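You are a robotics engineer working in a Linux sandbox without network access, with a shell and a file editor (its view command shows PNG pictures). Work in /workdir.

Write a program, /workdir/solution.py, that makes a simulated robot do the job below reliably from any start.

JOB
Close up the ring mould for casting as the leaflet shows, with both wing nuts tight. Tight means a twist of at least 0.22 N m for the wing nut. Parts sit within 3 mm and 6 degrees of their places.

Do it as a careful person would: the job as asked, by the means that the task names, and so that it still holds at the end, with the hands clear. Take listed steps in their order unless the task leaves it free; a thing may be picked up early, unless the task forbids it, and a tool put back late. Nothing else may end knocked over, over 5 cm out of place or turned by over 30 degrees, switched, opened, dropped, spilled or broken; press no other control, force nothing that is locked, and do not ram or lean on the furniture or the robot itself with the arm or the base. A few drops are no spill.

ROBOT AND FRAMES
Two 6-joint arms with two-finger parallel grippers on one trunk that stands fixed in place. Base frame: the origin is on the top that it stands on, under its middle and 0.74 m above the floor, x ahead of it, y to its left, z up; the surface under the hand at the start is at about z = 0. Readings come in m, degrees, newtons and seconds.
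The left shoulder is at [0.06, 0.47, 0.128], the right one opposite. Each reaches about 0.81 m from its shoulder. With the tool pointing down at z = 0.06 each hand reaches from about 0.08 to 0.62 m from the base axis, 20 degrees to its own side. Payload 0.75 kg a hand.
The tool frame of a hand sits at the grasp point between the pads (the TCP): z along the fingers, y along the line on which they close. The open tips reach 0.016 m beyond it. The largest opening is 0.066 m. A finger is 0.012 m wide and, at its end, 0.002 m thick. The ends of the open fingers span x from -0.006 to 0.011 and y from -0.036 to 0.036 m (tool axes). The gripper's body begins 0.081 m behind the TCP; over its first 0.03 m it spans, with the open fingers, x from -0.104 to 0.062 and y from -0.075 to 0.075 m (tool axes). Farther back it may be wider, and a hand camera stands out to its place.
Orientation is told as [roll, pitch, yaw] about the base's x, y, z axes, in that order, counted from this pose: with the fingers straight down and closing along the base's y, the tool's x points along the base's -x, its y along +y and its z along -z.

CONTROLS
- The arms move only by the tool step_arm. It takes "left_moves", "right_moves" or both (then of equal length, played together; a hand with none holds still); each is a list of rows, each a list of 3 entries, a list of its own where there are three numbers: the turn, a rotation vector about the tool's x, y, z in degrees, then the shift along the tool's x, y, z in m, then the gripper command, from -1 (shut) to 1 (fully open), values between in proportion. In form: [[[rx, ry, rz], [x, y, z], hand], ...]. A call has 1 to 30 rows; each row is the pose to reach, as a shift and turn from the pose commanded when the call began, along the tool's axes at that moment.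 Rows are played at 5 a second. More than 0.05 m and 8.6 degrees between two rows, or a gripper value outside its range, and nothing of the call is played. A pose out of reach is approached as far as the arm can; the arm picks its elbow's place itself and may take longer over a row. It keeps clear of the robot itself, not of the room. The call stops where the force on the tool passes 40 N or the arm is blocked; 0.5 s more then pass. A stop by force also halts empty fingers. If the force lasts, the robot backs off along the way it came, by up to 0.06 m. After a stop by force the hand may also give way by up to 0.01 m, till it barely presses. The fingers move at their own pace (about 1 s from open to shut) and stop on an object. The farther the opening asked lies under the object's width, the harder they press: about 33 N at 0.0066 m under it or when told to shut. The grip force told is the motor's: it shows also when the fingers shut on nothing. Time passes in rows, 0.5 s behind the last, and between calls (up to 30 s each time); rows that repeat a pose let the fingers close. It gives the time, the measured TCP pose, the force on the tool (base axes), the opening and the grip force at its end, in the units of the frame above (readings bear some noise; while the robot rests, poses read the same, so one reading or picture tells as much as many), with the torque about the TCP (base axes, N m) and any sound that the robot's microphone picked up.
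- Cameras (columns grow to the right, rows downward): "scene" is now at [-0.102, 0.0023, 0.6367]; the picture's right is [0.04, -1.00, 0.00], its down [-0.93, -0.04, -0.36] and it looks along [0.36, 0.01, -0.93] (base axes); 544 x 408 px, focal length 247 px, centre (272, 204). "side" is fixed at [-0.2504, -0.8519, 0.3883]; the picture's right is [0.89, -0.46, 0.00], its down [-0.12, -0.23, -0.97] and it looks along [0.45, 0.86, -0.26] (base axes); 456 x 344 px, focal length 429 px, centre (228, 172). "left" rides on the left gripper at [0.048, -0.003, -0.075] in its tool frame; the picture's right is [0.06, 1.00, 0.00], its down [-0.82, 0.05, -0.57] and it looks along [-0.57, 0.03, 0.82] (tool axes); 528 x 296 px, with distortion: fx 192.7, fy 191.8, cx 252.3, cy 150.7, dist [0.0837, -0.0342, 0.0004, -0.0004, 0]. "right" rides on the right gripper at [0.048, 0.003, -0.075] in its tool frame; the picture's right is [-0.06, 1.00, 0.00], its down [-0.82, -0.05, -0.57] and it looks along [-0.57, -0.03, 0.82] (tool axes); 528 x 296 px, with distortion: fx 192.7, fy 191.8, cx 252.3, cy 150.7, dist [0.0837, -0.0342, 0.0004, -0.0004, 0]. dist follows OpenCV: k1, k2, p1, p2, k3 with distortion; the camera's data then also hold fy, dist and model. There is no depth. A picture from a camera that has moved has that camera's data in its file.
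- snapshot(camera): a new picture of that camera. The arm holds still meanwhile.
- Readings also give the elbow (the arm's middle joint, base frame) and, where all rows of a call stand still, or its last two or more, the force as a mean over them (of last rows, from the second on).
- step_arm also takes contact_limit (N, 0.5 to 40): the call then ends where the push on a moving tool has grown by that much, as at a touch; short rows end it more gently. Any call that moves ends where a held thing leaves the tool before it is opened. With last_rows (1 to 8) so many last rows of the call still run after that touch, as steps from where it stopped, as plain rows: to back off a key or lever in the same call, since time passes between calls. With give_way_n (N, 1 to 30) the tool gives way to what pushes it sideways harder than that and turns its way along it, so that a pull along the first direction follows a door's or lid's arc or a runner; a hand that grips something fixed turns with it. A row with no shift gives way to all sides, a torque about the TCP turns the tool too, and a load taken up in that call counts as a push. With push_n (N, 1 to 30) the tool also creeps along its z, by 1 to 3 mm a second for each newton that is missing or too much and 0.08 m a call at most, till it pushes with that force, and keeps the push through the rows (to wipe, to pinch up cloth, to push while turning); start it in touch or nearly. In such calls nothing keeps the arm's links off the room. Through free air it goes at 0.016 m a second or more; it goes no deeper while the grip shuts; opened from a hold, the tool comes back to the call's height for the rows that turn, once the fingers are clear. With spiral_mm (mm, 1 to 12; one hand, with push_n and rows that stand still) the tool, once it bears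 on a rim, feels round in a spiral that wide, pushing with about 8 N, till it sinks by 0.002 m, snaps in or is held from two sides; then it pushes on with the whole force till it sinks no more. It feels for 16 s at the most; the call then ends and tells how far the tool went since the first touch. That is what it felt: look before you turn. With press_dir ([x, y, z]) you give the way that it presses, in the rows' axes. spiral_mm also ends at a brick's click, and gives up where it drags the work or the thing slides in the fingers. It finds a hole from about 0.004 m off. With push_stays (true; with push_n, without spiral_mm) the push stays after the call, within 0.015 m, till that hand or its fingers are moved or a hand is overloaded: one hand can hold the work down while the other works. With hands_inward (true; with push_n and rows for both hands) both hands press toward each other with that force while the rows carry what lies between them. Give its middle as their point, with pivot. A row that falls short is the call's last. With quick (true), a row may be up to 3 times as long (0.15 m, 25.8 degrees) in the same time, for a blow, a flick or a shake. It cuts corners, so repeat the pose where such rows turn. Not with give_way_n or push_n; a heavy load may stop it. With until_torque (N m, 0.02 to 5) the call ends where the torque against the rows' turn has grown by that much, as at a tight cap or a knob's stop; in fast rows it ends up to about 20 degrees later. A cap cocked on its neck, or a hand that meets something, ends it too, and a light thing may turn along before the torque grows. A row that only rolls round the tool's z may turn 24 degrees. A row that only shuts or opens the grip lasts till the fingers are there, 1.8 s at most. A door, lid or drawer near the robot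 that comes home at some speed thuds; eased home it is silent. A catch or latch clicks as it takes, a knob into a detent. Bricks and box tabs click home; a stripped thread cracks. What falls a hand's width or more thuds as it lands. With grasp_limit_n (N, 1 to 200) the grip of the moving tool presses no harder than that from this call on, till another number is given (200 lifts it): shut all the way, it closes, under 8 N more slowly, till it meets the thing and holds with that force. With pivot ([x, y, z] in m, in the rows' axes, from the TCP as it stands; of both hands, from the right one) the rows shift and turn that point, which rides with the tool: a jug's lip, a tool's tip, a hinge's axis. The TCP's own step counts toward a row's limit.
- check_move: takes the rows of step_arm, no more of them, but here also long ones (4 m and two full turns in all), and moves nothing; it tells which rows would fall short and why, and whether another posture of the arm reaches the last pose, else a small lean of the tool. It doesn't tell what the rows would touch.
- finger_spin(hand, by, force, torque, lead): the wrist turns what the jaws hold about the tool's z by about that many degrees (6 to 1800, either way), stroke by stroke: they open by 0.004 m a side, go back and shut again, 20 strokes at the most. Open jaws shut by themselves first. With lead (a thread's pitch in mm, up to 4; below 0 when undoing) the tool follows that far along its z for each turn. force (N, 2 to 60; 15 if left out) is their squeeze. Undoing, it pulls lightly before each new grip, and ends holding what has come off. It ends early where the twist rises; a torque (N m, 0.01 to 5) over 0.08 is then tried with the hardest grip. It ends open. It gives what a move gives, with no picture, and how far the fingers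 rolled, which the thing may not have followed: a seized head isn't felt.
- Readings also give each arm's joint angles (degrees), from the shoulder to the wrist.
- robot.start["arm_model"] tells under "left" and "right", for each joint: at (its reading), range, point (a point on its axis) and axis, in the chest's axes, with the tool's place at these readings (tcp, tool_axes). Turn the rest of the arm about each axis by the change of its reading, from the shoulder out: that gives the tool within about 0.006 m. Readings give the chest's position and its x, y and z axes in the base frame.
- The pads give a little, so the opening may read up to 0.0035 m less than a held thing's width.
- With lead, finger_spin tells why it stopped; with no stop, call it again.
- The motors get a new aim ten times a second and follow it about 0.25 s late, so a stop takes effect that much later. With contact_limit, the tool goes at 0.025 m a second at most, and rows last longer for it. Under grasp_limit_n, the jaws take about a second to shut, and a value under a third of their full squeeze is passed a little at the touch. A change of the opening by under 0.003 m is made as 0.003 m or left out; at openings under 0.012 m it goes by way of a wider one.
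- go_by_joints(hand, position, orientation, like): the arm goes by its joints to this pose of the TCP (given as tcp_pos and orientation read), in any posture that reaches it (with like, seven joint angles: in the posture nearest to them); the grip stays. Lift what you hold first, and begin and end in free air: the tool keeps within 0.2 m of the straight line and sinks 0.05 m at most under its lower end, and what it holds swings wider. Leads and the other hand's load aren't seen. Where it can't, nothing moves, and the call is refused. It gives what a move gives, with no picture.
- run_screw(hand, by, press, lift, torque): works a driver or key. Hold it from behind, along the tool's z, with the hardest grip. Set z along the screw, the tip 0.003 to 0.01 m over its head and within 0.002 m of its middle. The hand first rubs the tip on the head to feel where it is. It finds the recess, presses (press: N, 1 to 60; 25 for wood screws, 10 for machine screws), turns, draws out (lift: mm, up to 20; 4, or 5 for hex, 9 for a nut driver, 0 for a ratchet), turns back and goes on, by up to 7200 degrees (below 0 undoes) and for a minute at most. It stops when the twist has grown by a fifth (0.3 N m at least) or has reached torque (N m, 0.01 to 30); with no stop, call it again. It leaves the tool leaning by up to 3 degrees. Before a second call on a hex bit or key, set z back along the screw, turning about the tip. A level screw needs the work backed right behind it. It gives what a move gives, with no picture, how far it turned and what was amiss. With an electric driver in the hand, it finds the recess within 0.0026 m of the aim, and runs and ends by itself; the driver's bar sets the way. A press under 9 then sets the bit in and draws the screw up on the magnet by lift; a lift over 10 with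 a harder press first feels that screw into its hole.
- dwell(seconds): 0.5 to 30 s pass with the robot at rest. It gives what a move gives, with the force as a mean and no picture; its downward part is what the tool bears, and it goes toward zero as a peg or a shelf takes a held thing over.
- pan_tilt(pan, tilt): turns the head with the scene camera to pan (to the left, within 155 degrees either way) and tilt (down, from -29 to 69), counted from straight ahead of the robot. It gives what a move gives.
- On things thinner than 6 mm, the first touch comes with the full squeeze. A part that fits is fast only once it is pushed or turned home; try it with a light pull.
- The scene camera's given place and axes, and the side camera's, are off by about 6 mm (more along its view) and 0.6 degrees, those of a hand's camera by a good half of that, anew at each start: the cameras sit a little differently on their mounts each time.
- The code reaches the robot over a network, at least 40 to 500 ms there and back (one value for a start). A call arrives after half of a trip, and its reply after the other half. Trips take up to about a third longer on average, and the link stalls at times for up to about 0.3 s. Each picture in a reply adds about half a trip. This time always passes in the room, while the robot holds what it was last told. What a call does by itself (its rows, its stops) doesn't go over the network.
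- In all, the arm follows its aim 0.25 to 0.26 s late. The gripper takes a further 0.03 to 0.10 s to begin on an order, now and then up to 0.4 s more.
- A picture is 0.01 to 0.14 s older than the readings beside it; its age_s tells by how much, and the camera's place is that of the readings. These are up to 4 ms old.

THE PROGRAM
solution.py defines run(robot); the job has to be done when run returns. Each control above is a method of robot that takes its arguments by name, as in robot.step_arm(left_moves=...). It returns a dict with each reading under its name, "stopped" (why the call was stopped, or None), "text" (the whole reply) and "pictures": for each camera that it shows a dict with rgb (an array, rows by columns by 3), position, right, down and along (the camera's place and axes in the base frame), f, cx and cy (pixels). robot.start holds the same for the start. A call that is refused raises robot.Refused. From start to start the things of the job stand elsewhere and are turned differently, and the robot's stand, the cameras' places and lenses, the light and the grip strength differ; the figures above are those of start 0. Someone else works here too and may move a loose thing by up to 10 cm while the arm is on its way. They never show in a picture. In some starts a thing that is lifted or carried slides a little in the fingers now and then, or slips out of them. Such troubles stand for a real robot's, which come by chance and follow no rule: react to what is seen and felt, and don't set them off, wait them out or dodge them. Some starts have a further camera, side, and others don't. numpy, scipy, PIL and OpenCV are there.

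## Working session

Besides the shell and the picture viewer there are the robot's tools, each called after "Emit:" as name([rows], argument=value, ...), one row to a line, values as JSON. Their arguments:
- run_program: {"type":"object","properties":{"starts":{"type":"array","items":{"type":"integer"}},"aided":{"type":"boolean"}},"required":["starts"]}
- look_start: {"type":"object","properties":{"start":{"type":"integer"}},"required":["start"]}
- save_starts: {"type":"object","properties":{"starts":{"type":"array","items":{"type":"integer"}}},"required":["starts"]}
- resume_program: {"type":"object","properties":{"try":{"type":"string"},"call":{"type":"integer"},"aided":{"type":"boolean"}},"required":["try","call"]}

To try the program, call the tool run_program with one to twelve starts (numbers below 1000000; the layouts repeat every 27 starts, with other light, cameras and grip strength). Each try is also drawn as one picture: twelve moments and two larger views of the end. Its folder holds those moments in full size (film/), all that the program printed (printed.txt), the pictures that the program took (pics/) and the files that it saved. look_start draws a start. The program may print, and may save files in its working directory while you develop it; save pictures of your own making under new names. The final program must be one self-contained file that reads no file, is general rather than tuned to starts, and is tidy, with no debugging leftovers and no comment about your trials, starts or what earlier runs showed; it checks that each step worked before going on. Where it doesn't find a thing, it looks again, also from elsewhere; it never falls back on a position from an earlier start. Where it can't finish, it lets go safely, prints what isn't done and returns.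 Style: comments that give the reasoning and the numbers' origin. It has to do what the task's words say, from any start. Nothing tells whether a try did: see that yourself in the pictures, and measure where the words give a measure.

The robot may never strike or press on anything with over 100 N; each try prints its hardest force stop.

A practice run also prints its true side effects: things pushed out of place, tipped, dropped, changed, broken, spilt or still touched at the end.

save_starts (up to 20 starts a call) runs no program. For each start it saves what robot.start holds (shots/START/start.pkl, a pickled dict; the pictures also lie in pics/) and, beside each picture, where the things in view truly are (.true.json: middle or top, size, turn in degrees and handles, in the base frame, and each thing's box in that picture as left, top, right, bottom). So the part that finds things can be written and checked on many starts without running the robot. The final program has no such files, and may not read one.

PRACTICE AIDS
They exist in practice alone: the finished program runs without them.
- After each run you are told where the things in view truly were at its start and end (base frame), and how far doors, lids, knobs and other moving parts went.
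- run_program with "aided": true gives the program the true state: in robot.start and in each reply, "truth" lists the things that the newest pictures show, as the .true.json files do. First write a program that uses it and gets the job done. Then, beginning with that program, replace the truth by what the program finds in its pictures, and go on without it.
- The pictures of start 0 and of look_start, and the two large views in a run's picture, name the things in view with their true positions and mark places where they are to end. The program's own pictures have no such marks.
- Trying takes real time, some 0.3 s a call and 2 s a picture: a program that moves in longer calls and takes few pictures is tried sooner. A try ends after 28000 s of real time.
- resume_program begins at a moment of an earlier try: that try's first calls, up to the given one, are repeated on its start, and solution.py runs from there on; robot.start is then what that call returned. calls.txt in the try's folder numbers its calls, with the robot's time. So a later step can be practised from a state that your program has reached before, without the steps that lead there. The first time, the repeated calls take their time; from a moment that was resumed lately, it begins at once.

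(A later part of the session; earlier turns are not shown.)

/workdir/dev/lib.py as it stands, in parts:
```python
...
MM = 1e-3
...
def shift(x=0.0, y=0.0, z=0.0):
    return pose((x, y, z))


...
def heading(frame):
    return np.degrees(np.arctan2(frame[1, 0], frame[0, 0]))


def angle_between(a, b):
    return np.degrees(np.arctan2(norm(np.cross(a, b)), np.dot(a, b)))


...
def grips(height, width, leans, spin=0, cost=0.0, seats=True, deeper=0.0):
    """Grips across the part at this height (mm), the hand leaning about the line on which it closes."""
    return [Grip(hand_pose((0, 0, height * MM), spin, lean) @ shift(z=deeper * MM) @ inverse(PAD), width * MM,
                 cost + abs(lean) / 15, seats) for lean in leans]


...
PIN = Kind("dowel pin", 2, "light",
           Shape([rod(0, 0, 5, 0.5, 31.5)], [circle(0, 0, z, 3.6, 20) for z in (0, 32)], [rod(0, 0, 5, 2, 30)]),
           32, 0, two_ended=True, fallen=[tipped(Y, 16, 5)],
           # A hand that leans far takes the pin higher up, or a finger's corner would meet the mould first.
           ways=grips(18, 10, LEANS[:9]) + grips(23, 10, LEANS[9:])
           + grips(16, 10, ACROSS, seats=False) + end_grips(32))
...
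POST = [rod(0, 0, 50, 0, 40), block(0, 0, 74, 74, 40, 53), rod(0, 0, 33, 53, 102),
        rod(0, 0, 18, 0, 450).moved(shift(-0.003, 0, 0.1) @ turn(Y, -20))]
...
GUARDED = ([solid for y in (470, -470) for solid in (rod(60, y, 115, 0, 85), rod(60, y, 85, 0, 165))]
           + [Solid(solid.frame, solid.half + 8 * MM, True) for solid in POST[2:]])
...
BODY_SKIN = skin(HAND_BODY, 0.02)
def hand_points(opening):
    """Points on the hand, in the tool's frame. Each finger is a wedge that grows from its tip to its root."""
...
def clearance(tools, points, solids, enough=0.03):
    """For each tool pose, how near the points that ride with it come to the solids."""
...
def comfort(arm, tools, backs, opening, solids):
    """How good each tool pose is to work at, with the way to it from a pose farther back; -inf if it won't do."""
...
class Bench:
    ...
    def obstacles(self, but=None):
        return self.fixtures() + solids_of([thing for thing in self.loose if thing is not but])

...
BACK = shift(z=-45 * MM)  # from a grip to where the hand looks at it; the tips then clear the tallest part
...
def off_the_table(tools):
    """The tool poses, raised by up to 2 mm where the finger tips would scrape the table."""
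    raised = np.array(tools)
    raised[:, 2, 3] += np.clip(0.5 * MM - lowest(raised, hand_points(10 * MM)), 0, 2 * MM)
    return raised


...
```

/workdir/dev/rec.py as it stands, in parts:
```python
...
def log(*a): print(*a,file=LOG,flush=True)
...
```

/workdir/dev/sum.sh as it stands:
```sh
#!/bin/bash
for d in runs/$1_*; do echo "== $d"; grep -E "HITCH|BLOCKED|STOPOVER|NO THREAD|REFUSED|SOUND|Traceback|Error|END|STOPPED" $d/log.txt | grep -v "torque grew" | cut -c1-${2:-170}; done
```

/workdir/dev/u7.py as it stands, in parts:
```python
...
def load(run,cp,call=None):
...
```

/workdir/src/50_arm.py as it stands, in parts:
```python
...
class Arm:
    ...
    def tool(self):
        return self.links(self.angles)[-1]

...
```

```bash
cd /workdir; cat runs/041_start1060/log.txt | cut -c1-330; dev/sum.sh 041 | grep -v 1060 | head -70
```

```text
overview True (array([145.59, -48.63,  24.  ]), np.float64(0.47781581246783067)) ['ingo(439,370)1.17', 'ingo(445,296)1.12', 'hold(214,217)0.99', 'leaf(443,-80)0.83', 'half(224,-267)1.08']
  sight right [ -2.1    0.3   -0.23   0.28 -11.35  -7.8 ] sh 0.91 mk 0.23
  sight right [ 0.14  0.61  0.26 -2.24  0.42 -1.68] sh 0.97 mk 0.28
  sight right [ 0.05  0.18 -0.03  0.9   0.2  -0.57] sh 0.99 mk 0.28
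  sight right [-0.22 -0.02 -0.02  0.67 -0.22 -0.48] sh 0.96 mk 0.36
  take_in right [ 0.15 -0.1   0.1 ] 3/12 1.2s []
  take_in right [ 0.15 -0.1   0.1 ] 6/12 2.1s []
  take_in right [ 0.15 -0.1   0.1 ] 9/12 1.8s ['pinL(68,-25)0.66', 'pin(-3,-168)0.59']
  take_in right [ 0.15 -0.1   0.1 ] 8/12 0.6s ['pinL(67,-25)0.67', 'pin(-4,-168)0.60']
  sight left [ -2.54   2.15   3.68   6.16 -12.11  16.58] sh 1.00 mk 0.49
  sight left [ 0.   -0.21  0.09 -0.17 -0.29 -0.94] sh 1.00 mk 0.37
  sight left [-0.19  0.24 -0.08 -0.41 -0.52  0.61] sh 0.99 mk 0.30
  sight left [ 0.03  0.06  0.01 -0.07 -0.2   0.03] sh 0.95 mk 0.48
  take_in left [0.15 0.   0.1 ] 9/12 1.0s ['pinL(67,-25)0.67', 'pin(-4,-167)0.60']
  take_in left [0.15 0.   0.1 ] 9/12 1.4s ['pinL(68,-25)0.67', 'pin(-4,-167)0.61']
  take_in left [0.15 0.   0.1 ] 9/12 1.3s ['pin(135,230)0.65']
  take_in left [0.15 0.   0.1 ] 9/12 1.8s ['pin(135,229)0.65']
  take_in left [0.12 0.18 0.17] 10/12 0.9s []
  take_in right [ 0.06 -0.24  0.17] 11/12 1.1s []
  take_in right [ 0.18 -0.24  0.17] 11/12 3.0s []
  take_in left [0.36 0.24 0.17] 11/12 1.6s ['pinL(68,-25)0.70']
  take_in left [0.06 0.12 0.17] 11/12 1.6s []
  take_in right [ 0.36 -0.48  0.17] 11/12 1.7s []
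  take_in left [0.24 0.54 0.17] 11/12 1.0s []
  take_in right [ 0.06 -0.18  0.17] 11/12 2.1s []
  take_in left [0.36 0.3  0.17] 12/12 1.3s ['core(131,324)0.69']
  take_in left [0.12 0.24 0.17] 12/12 1.8s []
surveyed ['half(224,-264)0.97', 'core(245,23)1.01', 'core(65,245)1.01', 'nut(14,-240)0.95', 'nut(-15,-168)0.94', 'core(244,-34)0.94', 'core(133,324)0.90', 'pin(134,229)0.86', 'bush(266,177)0.85', 'wash(114,100)0.85', 'wash(304,45)0.83', 'pinL(68,-25)0.77']
CHECKPOINT 67 t 214.9 
PLAN dowel pin left -5.5 lean 0 cost 0.0 open 24 pin(134,229)0.86 -> [181.93  30.68  12.  ] 0.1s call 67
  take_in left [0.14 0.23 0.08] 12/12 0.4s ['wash(114,101)0.59']
  again [ 0.03 -0.02  0.01  0.15  0.35 -0.22] sh 0.72 mk 0.19 from plan [ 0.03 -0.02  0.01  0.73  0.36 -0.22] T[-0.4 -0.2  0.2] tilt 0 yaw 0.0
  reached [0.05 0.21 0.11 0.17 0.11 0.22] [ 0.  -1.2  2.2]
  noted [0. 0. 0.] T[-0.4  0.7  0.2] tilt 0 yaw 0.0
  picked 0.0087 24.2 hold [-0.15  0.1   0.19  0.13  0.05 -0.68]
  sight left [-0.07  0.04  0.09  0.29 -0.2   0.12] sh 0.89 mk 0.15
  hold [0. 0. 0. 0. 0. 0.] 0.0087 T[-0.2  0.8  0.1] tilt 0 yaw -29.0
  tilt [0. 0. 0. 0. 0. 0.] T[-0.2  0.8  0.1] tilt 0 yaw -29.0
  lined 3 [0.15 0.04 2.23]
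  lowered [ 0.24 -0.56 -0.07] [0.9 0.5 8.4]
  sight left [-0.    0.03  0.08  0.21  0.1   0.02] sh 0.95 mk 0.22
  seat [ 0.13  0.05 -0.02  0.11 -0.35  0.17] sh 0.82 mk 0.11 T[0. 0. 0.] tilt 0 yaw -30.0 t 261.2
  take_in left [0.24 0.12 0.17] 11/11 0.7s []
surveyed ['half(224,-264)0.97', 'core(133,325)1.07', 'core(65,245)1.01', 'nut(14,-240)0.95', 'nut(-15,-168)0.94', 'bush(266,177)0.92', 'core(243,-34)0.91', 'core(244,23)0.90', 'wash(114,100)0.87', 'wash(304,45)0.83', 'pinL(68,-25)0.77']
CHECKPOINT 98 t 269.4 
HITCH in choose : no hand can take a dowel pin to its seat t 269.4 call 98
CHECKPOINT 98 t 269.4 
HITCH in choose : no hand can take a dowel pin to its seat t 269.4 call 98
CHECKPOINT 98 t 269.4 
HITCH in choose : no hand can take a dowel pin to its seat t 269.4 call 98
CHECKPOINT 98 t 269.4 
HITCH in choose : no hand can take a dowel pin to its seat t 269.4 call 98
CHECKPOINT 98 t 269.4 
HITCH in choose : no hand can take a dowel pin to its seat t 269.4 call 98
CHECKPOINT 98 t 269.4 
HITCH in choose : no hand can take a dowel pin to its seat t 269.4 call 98
CHECKPOINT 98 t 269.4 
HITCH in choose : no hand can take a dowel pin to its seat t 269.4 call 98
CHECKPOINT 98 t 269.4 
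HITCH in choose : no hand can take a dowel pin to its seat t 269.4 call 98
CHECKPOINT 98 t 269.4 
HITCH in choose : no hand can take a dowel pin to its seat t 269.4 call 98
CHECKPOINT 98 t 269.4 
HITCH in choose : no hand can take a dowel pin to its seat t 269.4 call 98
CHECKPOINT 98 t 269.4 
HITCH in choose : no hand can take a dowel pin to its seat t 269.4 call 98
END t 310.9 calls 101 real 664 cpu 224 MB 375
== runs/041_start1057
  BLOCKED [ 0.51 -1.81  8.82] [-0.3 -0.9 -2.7]
  BLOCKED [ 0.85 -1.77  8.27] [1.1 3.5 5.9]
  BLOCKED [-0.09  0.5  12.54] [ 2.2 -0.3 10.5]
  BLOCKED [ 0.92  1.37 12.51] [ 1.5 -0.4  4.5]
  BLOCKED [ 0.39  0.81 12.36] [ 1.3 -1.1  8.9]
PLAN wing nut right -13.6 lean 25 cost 2.7 open 30 nut(1,-318)0.75 -> [ 280. -100.    0.] STOPOVER 11.2s call 418
END t 996.0 calls 622 real 1992 cpu 63 MB 325
HITCH in choose : no hand can take a dowel pin to its seat t 269.4 call 98
HITCH in choose : no hand can take a dowel pin to its seat t 269.4 call 98
HITCH in choose : no hand can take a dowel pin to its seat t 269.4 call 98
HITCH in choose : no hand can take a dowel pin to its seat t 269.4 call 98
HITCH in choose : no hand can take a dowel pin to its seat t 269.4 call 98
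HITCH in choose : no hand can take a dowel pin to its seat t 269.4 call 98
HITCH in choose : no hand can take a dowel pin to its seat t 269.4 call 98
HITCH in choose : no hand can take a dowel pin to its seat t 269.4 call 98
HITCH in choose : no hand can take a dowel pin to its seat t 269.4 call 98
HITCH in choose : no hand can take a dowel pin to its seat t 269.4 call 98
HITCH in choose : no hand can take a dowel pin to its seat t 269.4 call 98
END t 310.9 calls 101 real 664 cpu 224 MB 375
== runs/041_start1064
STOPPED step_arm stopped in row 6 (left hand): the held thing left the tool; the commanded pose is now the measured one
HITCH in check_hold : the slot core slipped out of the fingers t 394.3 call 198
HITCH in find_again : the slot core lies otherwise than it seemed t 400.4 call 202
PLAN wing nut right -10.0 lean 0 cost 0.0 open 30 nut(101,-250)0.98 -> [320.   0.   0.] STOPOVER 6.4s call 408
END t 1233.8 calls 612 real 2376 cpu 54 MB 367
== runs/041_start1070
  BLOCKED [-1.65 -1.33  9.  ] [-1.5  0.4 14.8]
STOPPED step_arm stopped in row 4 (right hand): the held thing left the tool; the commanded pose is now the measured one
HITCH in travel : the right arm was stopped on its way t 379.6 call 229
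HITCH in check_hold : the upper half slipped out of the fingers t 379.6 call 229
  BLOCKED [-0.92 -1.15 11.11] [-0.6 -1.5 13.7]
  BLOCKED [-0.17 -1.28 11.16] [-0.3 -1.4 11.7]
PLAN wing nut left -16.4 lean 15 cost 2.0 open 30 nut(65,102)0.98 -> [280.  40.   0.] STOPOVER 28.1s call 379
PLAN wing nut right -12.6 lean 15 cost 2.0 open 30 nut(1,-314)0.72 -> [280. -20.   0.] STOPOVER 23.8s call 430
HITCH in take_nut : a wing nut doesn't show on its stud t 959.1 call 560
END t 1089.6 calls 632 real 2124 cpu 118 MB 364
== runs/041_start1073
HITCH in find_again : the slot core isn't where it was t 343.9 call 187
PLAN pouring bush left -19.1 lean 90 cost 7.0 open 54 bushL(75,289)0.85 -> [300. 100.  16.] STOPOVER 42.3s call 254
STOPPED step_arm stopped in row 2 (right hand): the force on the tool passed its limit at 40 N (the readings are from after the stop); the commanded pose is now the measu
PLAN wing nut left -15.7 lean 15 cost 2.0 open 30 nut(90,-4)0.79 -> [300. 140.   0.] STOPOVER 21.0s call 399
END t 1167.0 calls 601 real 2228 cpu 112 MB 311
== runs/041_start1074
  BLOCKED [0.13 0.15 6.89] [0.4 0.6 2.4]
STOPPED step_arm stopped in row 8 (left hand): the held thing left the tool; the commanded pose is now the measured one
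HITCH in check_hold : the pouring bush slipped out of the fingers t 376.4 call 249
STOPPED step_arm stopped in row 2 (right hand): the force on the tool passed its limit at 40 N (the readings are from after the stop); the commanded pose is now the measu
PLAN wing nut right -10.5 lean 0 cost 0.0 open 30 nut(242,-89)0.95 -> [320.   0.   0.] STOPOVER 5.2s call 376
END t 957.3 calls 576 real 1840 cpu 48 MB 263
```

View /workdir/runs/041_start1060/film.png

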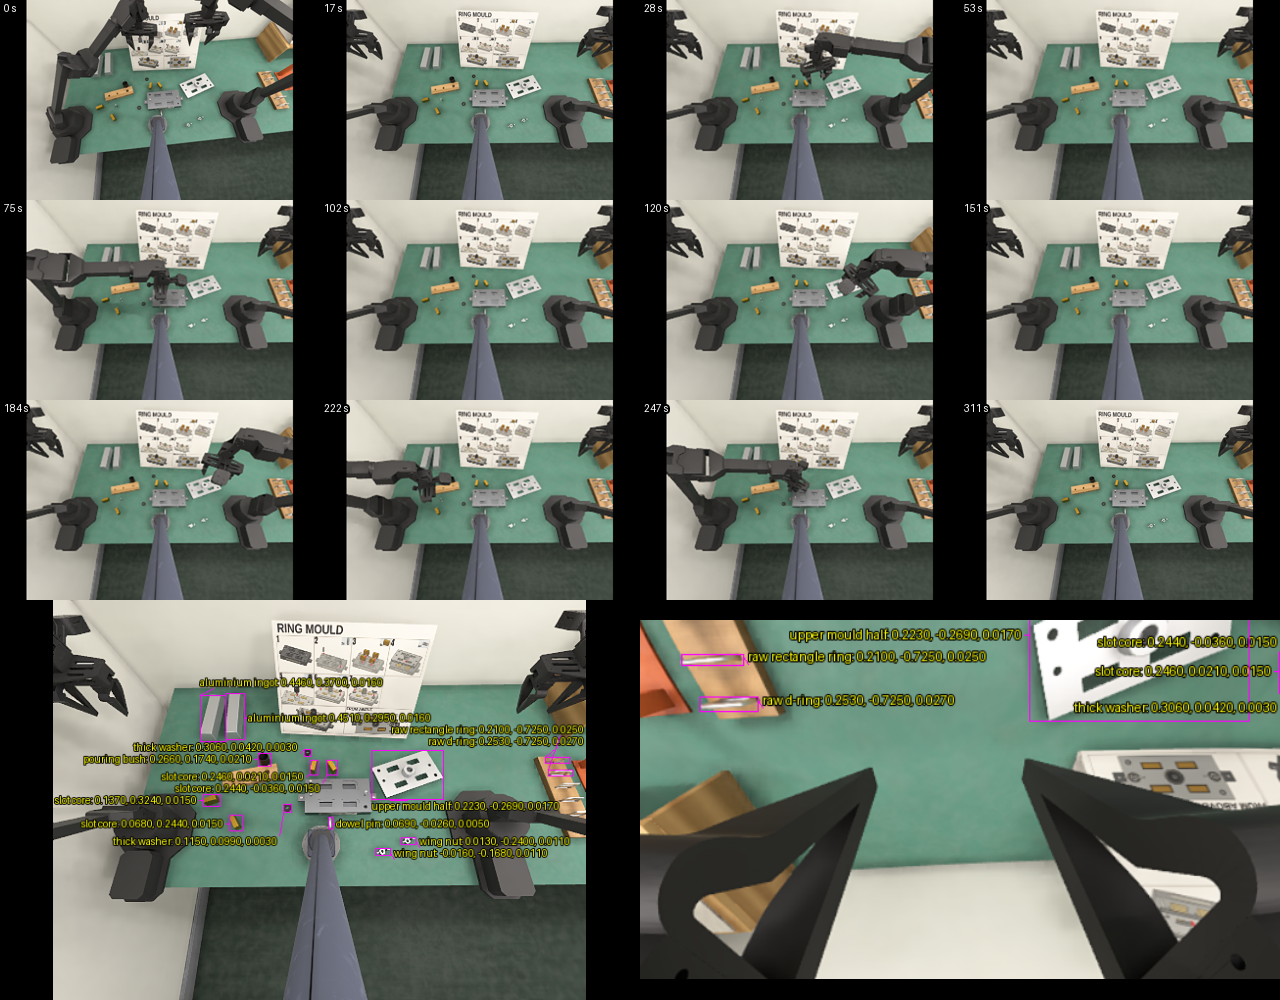

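```bash
cd /workdir; cat src/55_room.py; grep -h -E "PLAN dowel" runs/03[0-9]_start{7,34,61}/log.txt 2>/dev/null | cut -c1-200; grep -E "STOPPED step_arm stopped in row 2" -B6 -A6 runs/041_start1073/log.txt runs/041_start1074/log.txt | cut -c1-260
```

```text
# ---------------------------------------------------------------- room to move

# The robot's own fixed parts, measured from the hands' pictures: the head's post, and the arms' feet.
POST = [rod(0, 0, 50, 0, 40), block(0, 0, 74, 74, 40, 53), rod(0, 0, 33, 53, 102),
        rod(0, 0, 18, 0, 450).moved(shift(-0.003, 0, 0.1) @ turn(Y, -20))]
FEET = [solid for y in (470, -470)
        for solid in (rod(60, y, 102, 0, 12), rod(60, y, 72, 0, 150), block(-60, y, 100, 104, 0, 70))]
# The robot's own guard against meeting itself keeps the hand 15 to 35 mm from the feet, and 10 mm from the post.
GUARDED = ([solid for y in (470, -470) for solid in (rod(60, y, 115, 0, 85), rod(60, y, 85, 0, 165))]
           + [Solid(solid.frame, solid.half + 8 * MM, True) for solid in POST[2:]])

# The hand behind the fingers, in the tool's frame: rail, small camera, motor, big camera housing, wrist.
HAND_BODY = [block(-1, 0, 52, 156, -106, -62), block(42, 0, 36, 22, -92, -70), block(-8, 0, 62, 52, -140, -106),
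             block(-80, 0, 70, 52, -148, -100), block(0, 0, 64, 64, -230, -140)]


def arm_solids(arm, with_hand):
    """The upper arm and the forearm as they stand now, and if asked for the hand."""
    _, shoulder, elbow, _, wrist, _, tool = arm.links(arm.angles)
    solids = [limb(shoulder[:3, 3], elbow[:3, 3], 0.05), limb(elbow[:3, 3], wrist[:3, 3], 0.05)]
    if with_hand:
        solids += [solid.moved(tool) for solid in HAND_BODY + [block(-2, 0, 50, 130, -62, 17)]]
    return solids


BODY_SKIN = skin(HAND_BODY, 0.02)


def hand_points(opening):
    """Points on the hand, in the tool's frame. Each finger is a wedge that grows from its tip to its root."""
    points = []
    for back in (0, 3, 6, 10, 14, 19, 25, 32, 40, 50, 62, 74):
        grown = min(back, 62)
        for x in np.linspace(-2 - 0.36 * grown, 7 + 0.22 * grown, 3 + grown // 20):
            points += [(x, y, 16 - back) for y in (0.1 * grown, 1.5 + 0.43 * grown)]
    return np.vstack([*both_fingers(np.array(points), opening), BODY_SKIN])


def clearance(tools, points, solids, enough=0.03):
    """For each tool pose, how near the points that ride with it come to the solids."""
    clouds = points @ tools[:, :3, :3].transpose(0, 2, 1) + tools[:, None, :3, 3]
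    low, high = clouds.min(1), clouds.max(1)
    gaps = np.full(len(tools), enough)
    for solid in solids:
        middle, reach = solid.frame[:3, 3], np.abs(solid.frame[:3, :3]) @ solid.half + enough
        near = ((low < middle + reach) & (high > middle - reach)).all(1)
        if near.any():
            gaps[near] = np.minimum(gaps[near], solid.distance(clouds[near]).min(1))
    return gaps


def lowest(tools, points):
    """For each tool pose, the height of the lowest point."""
    return (tools[:, 2, :3] @ points.T).min(1) + tools[:, 2, 3]


def route(arm, begin, goal, points, solids):
    """Joint angles that lead from those at the beginning through free air to the goal, or None.

    The direct way comes first; then ways that draw the hand up and toward its shoulder at either end,
    then ways that bow out in front of the head's post.
    Ways by the joints come last: they swing wider, but can't take a joint to its limit.
    """
    def drawn_in(tool, inward, up):
        out = (tool[:3, 3] - arm.chain.shoulder) * [1, 1, 0]
        return shift(*(up * Z - out / norm(out) * min(inward, max(norm(out) - 0.25, 0)))) @ tool

    start, solids = arm.links(begin)[-1], solids + GUARDED
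    ends, midway = np.array([start, goal]), arm.links((begin + arm.solve(goal)) / 2)[-1]
    # 15 mm cover what the joints trail on the way; an end that has less sets the measure.
    wanted = min(0.015, clearance(ends, points, solids).min() - 2 * MM, lowest(ends, points).min() - 2 * MM)
    detours = [(0, 0), (0, 0.025), (0.03, 0.05), (0.09, 0.03), (0, 0.12), (0.09, 0.08), (0.18, 0.08), (0.28, 0.12)]
    ways = [[drawn_in(tool, *detour) for tool, detour in zip(ends, pair) if any(detour)]
            for pair in sorted(itertools.product(detours, repeat=2), key=np.sum)]
    ways += [[drawn_in(start, 0, up), pose((ahead, 0, 0.13), midway[:3, :3]), drawn_in(goal, 0, up)]
             for up in (0.05, 0.1) for ahead in (0.18, 0.25)]
    for by_joints, stops in itertools.product((False, True), ways):
        knots = [begin, *arm.solve(np.array(stops + [goal]))]
        if arm.chain.room(np.array(knots[1:])).min() < 1:
            continue
        path = np.vstack([arm.way(a, b, 0.012, by_joints) for a, b in zip(knots, knots[1:])])
        tools = np.array([arm.links(angles)[-1] for angles in path])
        if (arm.chain.room(path).min() > min(1, arm.chain.room(begin) - 1)
                and min(clearance(tools, points, solids).min(), lowest(tools, points).min()) > wanted):
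            return np.vstack([arm.way(a, b, 0.03, by_joints) for a, b in zip(knots, knots[1:])])
    return None


def comfort(arm, tools, backs, opening, solids):
    """How good each tool pose is to work at, with the way to it from a pose farther back; -inf if it won't do."""
    points, solids = hand_points(opening), solids + GUARDED
    # The tips may just touch the table, but not where one leads: the other would never get to the part.
    slant = np.abs(tools[:, 2, 1])
    usable = (lowest(tools, points) > (10 * slant - 0.8) * MM) & (lowest(tools, BODY_SKIN) > 8 * MM)
    room = np.minimum(arm.chain.room(arm.solve(tools)), arm.chain.room(arm.solve(backs)))
    usable &= room > 4
    marks = np.full(len(tools), -np.inf)
    if usable.any():
        tools, backs = tools[usable], backs[usable]
        stages = [tools * (1 - part) + backs * part for part in (0, 0.3, 0.65, 1)]
        gap = np.min([clearance(stage, points, solids) for stage in stages], 0) / MM
        body_gap = np.min([clearance(stage, BODY_SKIN, solids) for stage in stages[::3]], 0) / MM
        marks[usable] = np.where((gap > 1) & (body_gap > 4), -12 / np.maximum(gap, 1) - 40 / np.maximum(body_gap, 1)
                                 - 15 / np.minimum(room[usable], 30) - 10 * slant[usable], -np.inf)
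    return marks


def rolled_to(arm, tool, degrees):
    """The tool's pose, rolled about its own z till the last joint stands at this angle."""
    return tool @ turn(Z, degrees - np.degrees(arm.solve(tool)[5]))
PLAN dowel pin left -5.5 lean 0 cost 0.0 open 24 pin(134,229)0.91 -> [181.12  30.77  11.99] 0.2s call 85
PLAN dowel pin right -23.3 lean 70 cost 4.7 open 24 pinL(67,-26)0.73 -> [252.   -86.14   5.  ] STOPOVER 76.4s call 116
PLAN dowel pin right -9.5 lean 48 cost 3.2 open 24 pinL(260,-100)1.00 -> [ 107.97 -127.62   11.99] 1.6s call 141
PLAN dowel pin left -5.5 lean 0 cost 0.0 open 24 pin(135,227)0.84 -> [181.41  28.47  11.99] 0.2s call 34
PLAN dowel pin right -23.1 lean 70 cost 4.7 open 24 pinL(67,-27)0.76 -> [  93.86 -208.      5.  ] STOPOVER 71.0s call 61
PLAN dowel pin right -8.9 lean 48 cost 3.2 open 24 pinL(80,-200)1.00 -> [ 107.49 -129.57   11.99] 1.2s call 83
runs/041_start1073/log.txt-  noted [0.01 0.25 0.  ] T[ 0.2 -0.9  0.7] tilt 1 yaw 110.0
runs/041_start1073/log.txt-  picked 0.0154 32.7 hold [ 0.35  0.14 -0.38 -0.1  -0.02  0.21]
runs/041_start1073/log.txt-  sight right [-0.17  0.03  0.01 -0.04 -0.18 -0.53] sh 0.99 mk 0.32
runs/041_start1073/log.txt-  hold [0. 0. 0. 0. 0. 0.] 0.0154 T[ 0.3 -0.9  0.2] tilt 1 yaw -174.0
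runs/041_start1073/log.txt-  tilt [0. 0. 0. 0. 0. 0.] T[ 0.3 -0.9  0.2] tilt 1 yaw -174.0
runs/041_start1073/log.txt-  lined 7 [-0.31 -0.73  1.02]
runs/041_start1073/log.txt:STOPPED step_arm stopped in row 2 (right hand): the force on the tool passed its limit at 40 N (the readings are from after the stop); the commanded pose is now the measured one
runs/041_start1073/log.txt-  lowered [-0.3   1.    0.21] [0.4 2.5 5.4]
runs/041_start1073/log.txt-  hold [0. 0. 0. 0. 0. 0.] 0.0154 T[ 0.6 -0.6 -0.5] tilt 0 yaw 6.0
runs/041_start1073/log.txt-  thread [-0.48  0.97  0.01] [-0.3  1.8  2.8] 0.0154 89.48749000469236
runs/041_start1073/log.txt-  sight right [ 0.05 -0.05  0.02 -0.29 -0.04 -0.11] sh 0.93 mk 0.24
runs/041_start1073/log.txt-  seat [-0.02  0.06 -0.5   0.06  0.79 -0.48] sh 0.66 mk 0.07 T[ 0.1  0.3 -0.5] tilt 0 yaw 6.0 t 741.5
runs/041_start1073/log.txt-CHECKPOINT 399 t 741.5 
--
runs/041_start1074/log.txt-  noted [ 0.5  -0.06  0.  ] T[ 0.1 -0.1  0.9] tilt 0 yaw 15.0
runs/041_start1074/log.txt-  picked 0.0152 32.8 hold [-0.2   0.17  0.14  0.19  0.01 -0.68]
runs/041_start1074/log.txt-  sight right [-0.02  0.03  0.02 -0.6  -0.12 -0.49] sh 1.00 mk 0.35
runs/041_start1074/log.txt-  hold [0. 0. 0. 0. 0. 0.] 0.0152 T[-0.6 -0.7 -0.5] tilt 0 yaw 4.0
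runs/041_start1074/log.txt-  tilt [0. 0. 0. 0. 0. 0.] T[-0.6 -0.7 -0.5] tilt 0 yaw 4.0
runs/041_start1074/log.txt-  lined 3 [-0.21 -0.61  0.02]
runs/041_start1074/log.txt:STOPPED step_arm stopped in row 2 (right hand): the force on the tool passed its limit at 40 N (the readings are from after the stop); the commanded pose is now the measured one
runs/041_start1074/log.txt-  lowered [0.82 0.57 0.11] [0.9 3.  8. ]
runs/041_start1074/log.txt-  hold [0. 0. 0. 0. 0. 0.] 0.0152 T[ 0.6 -0.9 -0.9] tilt 0 yaw -176.0
runs/041_start1074/log.txt-  thread [-0.48  1.24  0.31] [ 0.7  1.1 10.2] 0.0152 89.74045833580885
runs/041_start1074/log.txt-  sight right [-0.02  0.12  0.02 -0.58 -0.38 -0.79] sh 0.96 mk 0.29
runs/041_start1074/log.txt-  seat [ 0.11  0.04  0.99 -0.15  0.48 -0.23] sh 0.74 mk 0.17 T[ 0.2  0.1 -0.5] tilt 0 yaw -176.0 t 583.3
runs/041_start1074/log.txt-CHECKPOINT 376 t 583.3 
```

```bash
cd /workdir; cat > dev/u20.py <<'E'
from u7 import *
import time
job=load('041_start1060',98)
pin=[t for t in job.loose if t.kind is PIN][0]
print(pin.middle,heading(pin.spot),job.mould[:3,3])
for grip in PIN.grips:
  for arm in job.arms:
    for play in (14*MM,8*MM):
        tools=off_the_table(pin.frame@PIN.likes@grip.tool)
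        m=comfort(arm,tools,tools@BACK,grip.width+play,job.obstacles(pin))
        lib.GUARDED,G=lib.GUARDED[:4],lib.GUARDED
        m2=comfort(arm,tools,tools@BACK,grip.width+play,job.obstacles(pin));lib.GUARDED=G
        if max(m.max(),m2.max())>-np.inf: print(arm.side,'lean %.0f w %.0f play %.0f'%(angle_between(grip.tool[:3,2],-Z),grip.width*1e3,play*1e3),'%.1f (%d)'%(m.max(),(m>-np.inf).sum()),'unguarded %.1f (%d)'%(m2.max(),(m2>-np.inf).sum()),np.round(tools[m2.argmax()][:3,2],2))
E
cd dev; python3 u20.py; cat ../src/50_arm.py
```

```text
[ 0.07 -0.03  0.01] 0.4836827633059578 [ 0.15 -0.05  0.02]
right lean 70 w 10 play 14 -inf (0) unguarded -6.6 (1) [-0.34 -0.   -0.94]
right lean 70 w 10 play 8 -inf (0) unguarded -6.6 (1) [-0.34 -0.   -0.94]
left lean 70 w 10 play 14 -inf (0) unguarded -6.6 (1) [-0.34 -0.   -0.94]
left lean 70 w 10 play 8 -inf (0) unguarded -6.6 (1) [-0.34 -0.   -0.94]


# ---------------------------------------------------------------- one arm

SIGHTING_NOISE = leeway(0.12, 0.12, 0.25, 0.25)  # what is left between a calibrated arm and its pictures


class Arm:
    """An arm that learns where it truly is from its pictures of the mould.

    Its poses are true poses in the frame in which the mould was first seen. Its `angles` are those
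    that the motors read. Its `flaws` are what lies between the two: an offset for each joint, a
    twist of the arm's foot and a twist of the camera on its mount.
    """

    def __init__(self, robot, side):
        self.robot, self.side = robot, side
        self.chain = Chain(robot.start["arm_model"][side], robot.start["chest position"])
        self.mount, mount_doubt, _ = fit_mount(View(robot.start["pictures"][side]), side)
        self.flaws = np.zeros(18)
        # The spread of the joints' zeros as calibration shows it; the foot's takes in the scene camera's error.
        self.first_doubt = block_diag(np.diag(np.radians([1.2, 0.7, 0.7, 2.5, 2.5, 2.5]) ** 2),
                                      leeway(0.35, 1.0, 6, 1.5), mount_doubt)
        self.doubt = self.first_doubt
        self.sightings = []
        self.opening = WIDEST
        self.forget_lag()
        self.note(robot.start)
        # Rows count from the commanded pose, which the robot doesn't tell. While `adrift`, it is only guessed.
        self.aim, self.adrift = self.aim_for(self.angles), True

    # ---- where it is

    def note(self, reply):
        self.reply = reply
        roll, pitch, yaw = self.reads("orientation")
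        self.angles = self.chain.solve(hand_pose(self.reads("tcp_pos"), yaw, pitch, roll))

    def reads(self, name):
        return np.array(self.reply[f"{self.side}_{name}"])

    @property
    def width(self):
        return float(self.reads("grip_width"))

    def foot(self):
        return pose(self.chain.shoulder) @ from_twist(self.flaws[6:12])

    def links(self, angles):
        base = self.foot() @ pose(-self.chain.shoulder)
        return [base @ link for link in self.chain.links(angles + self.flaws[:6])]

    @property
    def tool(self):
        return self.links(self.angles)[-1]

    @property
    def lens(self):
        """From the tool to the camera."""
        return self.mount @ from_twist(self.flaws[12:])

    def solve(self, tools):
        return self.chain.solve(pose(self.chain.shoulder) @ inverse(self.foot()) @ tools) - self.flaws[:6]

    def slopes(self, angles, frame):
        """How the camera's twist, told in this frame, follows from the flaws."""
        *links, tool = self.links(angles)
        back = inverse(frame)
        joints = [adjoint(back @ link)[:, :3] @ axis for link, axis in zip(links, Chain.AXES)]
        return np.c_[np.transpose(joints), adjoint(back @ self.foot()), adjoint(back @ tool @ self.lens)]

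    def doubt_at(self, view, frame):
        """How far from its place a thing may seem to be in this picture, as the covariance of its twist."""
        slopes = self.slopes(view.angles, frame)
        return slopes @ self.doubt @ slopes.T + SIGHTING_NOISE

    def look(self):
        view = View(self.robot.snapshot(camera=self.side)["pictures"][self.side])
        view.angles = self.chain.solve(view.camera @ inverse(MOUNTS[self.side]))
        view.camera = self.links(view.angles)[-1] @ self.lens
        view.blind = finger_mask(view, self.lens, self.width)
        return view

    def learn(self, view, mould, fit):
        """Takes in that the mould, which is at `mould`, seemed to be at `fit`, and corrects the view's camera."""
        noise = np.linalg.inv(fit.information / 4 + 1e-3 * np.eye(6)) + SIGHTING_NOISE
        self.sightings.append((view.angles, inverse(view.camera) @ fit.frame, np.linalg.inv(noise)))
        for _ in range(3):
            information = np.linalg.inv(self.first_doubt)
            pull = information @ self.flaws
            for angles, seen, weight in self.sightings:
                miss = to_twist(inverse(mould) @ self.links(angles)[-1] @ self.lens @ seen)
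                slopes = self.slopes(angles, mould)
                information += slopes.T @ weight @ slopes
                pull += slopes.T @ weight @ miss
            self.doubt = np.linalg.inv(information)
            self.flaws -= self.doubt @ pull
        view.camera = self.links(view.angles)[-1] @ self.lens

    # ---- how it moves

    def trail(self, angles, sense):
        """By how much the joints rest beyond their command after turning in this sense (-1 to 1).

        Measured on slow ramps: the shoulder's sag and friction grow with the reach.
        """
        reach = self.chain.upper * np.cos(angles[1]) + self.chain.fore * np.cos(angles[1] + angles[2])
        sag = np.radians([0, 2.4 * reach, 0.4, 0, 0, 0]) + self.lag[:, 0]
        friction = np.radians([0.15, 0.22 + 1.1 * reach, 0.3, 0.15, 0.15, 0.2]) + self.lag[:, 1]
        return sag - friction * sense

    def aim_for(self, angles, sense=0):
        """The commanded pose that leaves the joints at these angles after turning in this sense."""
        return self.chain.tool(angles - self.trail(angles, sense))

    def way(self, start, end, stride, by_joints=False):
        """Joint angles from start to end. The TCP goes evenly round the shoulder, out and up; or the joints do."""
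        ends = np.array([self.chain.tool(start)[:3, 3], self.chain.tool(end)[:3, 3]]) - self.chain.shoulder
        count = int(max(norm(ends[1] - ends[0]), 0.28 * np.abs(end - start).max()) / stride) + 1
        parts = np.arange(1, count + 1)[:, None] / count
        path = start + (end - start) * parts
        if by_joints:
            return path
        tools = np.array([self.chain.tool(angles) for angles in path])
        polar = np.c_[np.hypot(*ends[:, :2].T), np.arctan2(ends[:, 1], ends[:, 0]), ends[:, 2]]
        radius, azimuth, height = (polar[0] + (polar[1] - polar[0]) * parts).T
        tools[:, :3, 3] = np.c_[radius * np.cos(azimuth), radius * np.sin(azimuth), height] + self.chain.shoulder
        return self.chain.solve(tools)

    def play(self, twists, **options):
        """One call of rows, as twists from the commanded pose. Returns why the robot stopped early, or None."""
        grip = 2 * self.opening / WIDEST - 1
        rows = [[np.degrees(twist[:3]).tolist(), twist[3:].tolist(), grip] for twist in twists]
        self.note(self.robot.step_arm(**{f"{self.side}_moves": rows}, **options))
        self.aim = self.aim @ from_twist(twists[-1])
        # The robot also shortens a row that it finds too near to itself, and counts the next call from there.
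        if self.reply["stopped"] or "out of reach" in self.reply["text"]:
            self.aim, self.adrift = self.aim_for(self.angles), True
        return self.reply["stopped"]

    def command(self, aims):
        """Leads the commanded pose through these poses, or till the robot stops."""
        fine, last = [], self.aim
        for aim in aims:
            gap = gap_between(last, aim)
            count = int(max(norm(gap[3:]) / 0.048, np.degrees(norm(gap[:3])) / 8.4)) + 1  # a row's limits
            fine += [nudged(last, gap * k / count) for k in range(1, count + 1)]
            last = aim
        # Twenty rows turn by less than half a turn, so that their rotation vectors don't wrap.
        for chunk in np.array_split(fine, (len(fine) + 19) // 20):
            if self.play([to_twist(inverse(self.aim) @ aim) for aim in chunk]):
                return self.reply["stopped"]
        return None

    def follow(self, path, rest=2, free=True, drift=0.0):
        """Moves along these joint angles, with the command ahead by what the joints will trail.

        The joints count as turning by `drift` more in each row than they do.
        """
        senses = np.tanh((np.diff([self.angles, *path], axis=0) + drift) / np.radians(0.04))
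        aims = [self.aim_for(angles, sense) for angles, sense in zip(path, senses)]
        travel = np.abs(path[-1] - self.angles)
        stopped = self.command(aims + aims[-1:] * rest)
        if free and not self.adrift:
            self.learn_lag(self.angles - path[-1], senses[-1], travel)
        return stopped

    def forget_lag(self):
        self.lag = np.zeros((6, 2))  # for each joint, how much more it sags and sticks than `trail` supposes
        self.lag_doubt = np.tile(np.diag(np.radians([0.2, 0.1]) ** 2), (6, 1, 1))

    def learn_lag(self, misses, senses, travel):
        """A Kalman filter for each joint's sag and friction; the sag is known less well after a long way."""
        for joint in np.flatnonzero((np.abs(senses) > 0.7) & (np.abs(misses) < np.radians(1))):
            doubt, slope = self.lag_doubt[joint], np.array([1, -senses[joint]])
            doubt += np.diag([np.radians(0.05) ** 2 + (0.01 * min(travel[joint], 0.3)) ** 2, np.radians(0.03) ** 2])
            gain = doubt @ slope / (slope @ doubt @ slope + np.radians(0.1) ** 2)
            self.lag[joint] += gain * misses[joint]
            doubt -= np.outer(gain, slope @ doubt)

    def move(self, tool, stride=0.03, **options):
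        return self.follow(self.way(self.angles, self.solve(tool), stride), **options)

    def sink(self, tool, free=True):
        """A small step down to this pose.

        No joint is turned back against a descent for the sake of a small error: crossing the
        shoulder's friction takes a centimetre of command and ends farther off than before.
        """
        goal = self.solve(tool)
        return self.follow([goal], 1, free, drift=goal - self.solve(shift(z=3 * MM) @ tool))

    def roll(self, degrees, pace=23, **options):
        """Turns the last joint alone, clockwise as seen from behind the hand, at `pace` degrees a row."""
        count = int(np.ceil(abs(degrees) / pace))
        angles = np.radians(degrees) * np.r_[1:count + 1, count] / count
        return self.play([np.r_[0, 0, angle, 0, 0, 0] for angle in angles], **options)

    def set_opening(self, opening):
        self.opening = opening
        self.play(np.zeros((3, 6)))
        return self.width

    def take_aim(self):
        """Makes the commanded pose known again. What the joints seemed to lag while it wasn't is of no use."""
        self.forget_lag()
        aim = self.aim_for(self.angles)
        orientation = Rotation.from_matrix(aim[:3, :3] @ FINGERS_DOWN).as_euler("xyz", degrees=True)
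        try:
            self.note(self.robot.go_by_joints(hand=self.side, position=aim[:3, 3].tolist(),
                                              orientation=orientation.tolist(),
                                              like=self.reads("joint angles").tolist()))
            self.aim, self.adrift = aim, False
        except self.robot.Refused:  # too near to the robot itself; the next way's end will do
            self.aim, self.adrift = aim, True
```

```bash
cd /workdir; cat > dev/u21.py <<'E'
from u7 import *
job=load('041_start1060',98)
pin=[t for t in job.loose if t.kind is PIN][0]
arm=job.arms[0]
for lean in (55,60,65,70,75,80):
  for h in (8,12,16,20,24):
    best=None
    for grip in grips(h,10,(-lean,lean)):
        tools=off_the_table(pin.frame@PIN.likes@grip.tool)
        lib.GUARDED,G=lib.GUARDED[:4],lib.GUARDED
        m2=comfort(arm,tools,tools@BACK,grip.width+8*MM,job.obstacles(pin));lib.GUARDED=G
        m=comfort(arm,tools,tools@BACK,grip.width+8*MM,job.obstacles(pin))
        if m2.max()>-np.inf:
            t=tools[m2.argmax()];st=np.array([t@shift(z=-k*MM) for k in(0,15,30,45)]);P=hand_points(18*MM)
            print(lean,h,'%.1f %.1f'%(m.max(),m2.max()),'post',(clearance(st,P,POST)*1e3).round(1),'body',(clearance(st,BODY_SKIN,POST)*1e3).round(1),'rest',(clearance(st,P,job.obstacles(pin)[4:])*1e3).round(1),t[:3,0].round(2))
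E
cd dev; python3 u21.py; cd ..; ls -d runs/*_start{7,34,61}; python3 - <<'E'
import pickle,glob
for d in glob.glob('/workdir/runs/03[0-9]_start*'):
    if int(d.split('start')[1])%27==7:
        try: L=pickle.load(open(d+'/log.pkl','rb'))[1]
        except Exception as e: print(d,e);continue
        print(d,[(i,l[2]['text'][:200]) for i,l in enumerate(L) if isinstance(l[2],dict) and 'out of reach' in l[2].get('text','')])
E
```

```text
55 8 -14.1 -14.1 post [ 6.2 14.5 22.9 30. ] body [29.2 30.  30.  30. ] rest [ 3.   6.7 11.5 17.2] [-0.82 -0.01  0.57]
55 8 -4.5 -4.5 post [ 7.  15.3 23.7 30. ] body [30. 30. 30. 30.] rest [ 6.1  8.6 11.6 16.9] [ 0.82  0.01 -0.57]
55 12 -7.7 -7.7 post [10.9 19.2 27.6 30. ] body [30. 30. 30. 30.] rest [ 2.5  5.8  8.9 16.4] [ 0.82  0.01 -0.57]
55 16 -10.7 -10.7 post [14.7 23.1 30.  30. ] body [30. 30. 30. 30.] rest [ 1.7  3.2  6.3 16.4] [ 0.82  0.01 -0.57]
60 8 -6.3 -5.3 post [ 6.2 13.4 20.7 28.4] body [20.7 30.  30.  30. ] rest [ 4.8  9.5 14.5 20.4] [-0.87 -0.01  0.5 ]
60 8 -5.5 -4.2 post [ 7.  14.2 21.5 29.2] body [20.1 30.  30.  30. ] rest [ 8.3 11.2 14.4 19.8] [ 0.87  0.01 -0.5 ]
60 12 -9.5 -9.4 post [10.  17.3 24.6 30. ] body [24.5 30.  30.  30. ] rest [ 1.8  6.8 11.9 19.2] [-0.87 -0.01  0.5 ]
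60 12 -5.4 -4.6 post [10.8 18.1 25.5 30. ] body [23.9 30.  30.  30. ] rest [ 5.   8.4 11.5 18.7] [ 0.87  0.01 -0.5 ]
60 16 -10.2 -10.2 post [13.9 21.2 28.5 30. ] body [28.3 30.  30.  30. ] rest [ 1.8  4.3  9.3 18.8] [-0.87 -0.01  0.5 ]
60 16 -5.8 -5.8 post [14.7 22.  29.4 30. ] body [27.6 30.  30.  30. ] rest [ 3.7  5.3  8.5 18.5] [ 0.87  0.01 -0.5 ]
65 8 -inf -5.7 post [ 6.1 12.3 18.4 25.3] body [12.3 24.5 30.  30. ] rest [ 7.4 12.4 17.4 23.6] [-0.91 -0.01  0.42]
65 8 -inf -9.4 post [ 5.8 13.1 19.3 26. ] body [ 5.8 16.4 27.  30. ] rest [10.8 14.  17.3 22.8] [ 0.91  0.01 -0.42]
65 12 -8.3 -5.6 post [10.  16.1 22.3 29.1] body [16.  27.4 30.  30. ] rest [ 4.7  9.7 14.6 22. ] [-0.91 -0.01  0.42]
65 12 -inf -6.2 post [ 9.6 17.  23.2 29.9] body [ 9.6 20.2 30.  30. ] rest [ 7.7 11.1 14.1 21.3] [ 0.91  0.01 -0.42]
65 16 -7.6 -6.1 post [13.9 20.  26.2 30. ] body [19.7 30.  30.  30. ] rest [ 3.3  6.7 11.8 21. ] [-0.91 -0.01  0.42]
65 16 -10.2 -5.6 post [13.3 20.9 27.1 30. ] body [13.3 23.9 30.  30. ] rest [ 5.6  7.6 10.9 20.5] [ 0.91  0.01 -0.42]
65 20 -12.5 -10.4 post [17.1 24.8 30.  30. ] body [17.1 27.7 30.  30. ] rest [ 1.6  4.8  8.1 20.4] [ 0.91  0.01 -0.42]
70 8 -inf -13.4 post [ 4.  11.1 16.1 22.1] body [ 4.  17.6 30.  30. ] rest [10.2 15.3 20.4 26.7] [-0.94 -0.01  0.34]
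70 12 -inf -7.4 post [ 7.6 15.  20.  25.9] body [ 7.6 19.7 30.  30. ] rest [ 7.5 12.5 17.3 24.8] [-0.94 -0.01  0.34]
70 16 -inf -6.6 post [11.3 18.9 23.9 29.7] body [11.3 22.3 30.  30. ] rest [ 4.8  9.1 14.2 23.4] [-0.94 -0.01  0.34]
70 24 -inf -14.2 post [ 6.7 16.3 25.9 30. ] body [ 6.7 16.3 25.9 30. ] rest [ 1.6  3.4  8.5 22.2] [ 0.94  0.01 -0.34]
75 20 -inf -9.9 post [ 7.1 16.9 25.2 30. ] body [ 7.1 16.9 30.  30. ] rest [ 3.3  8.3 13.5 24.7] [-0.97 -0.01  0.26]
75 24 -inf -10.6 post [10.8 19.5 29.2 30. ] body [10.8 19.5 30.  30. ] rest [ 1.9  5.1 11.1 24.1] [-0.97 -0.01  0.26]
runs/013_start34
runs/028_start7
runs/030_start7
runs/037_start61
/workdir/runs/037_start61 []
/workdir/runs/030_start7 []
```

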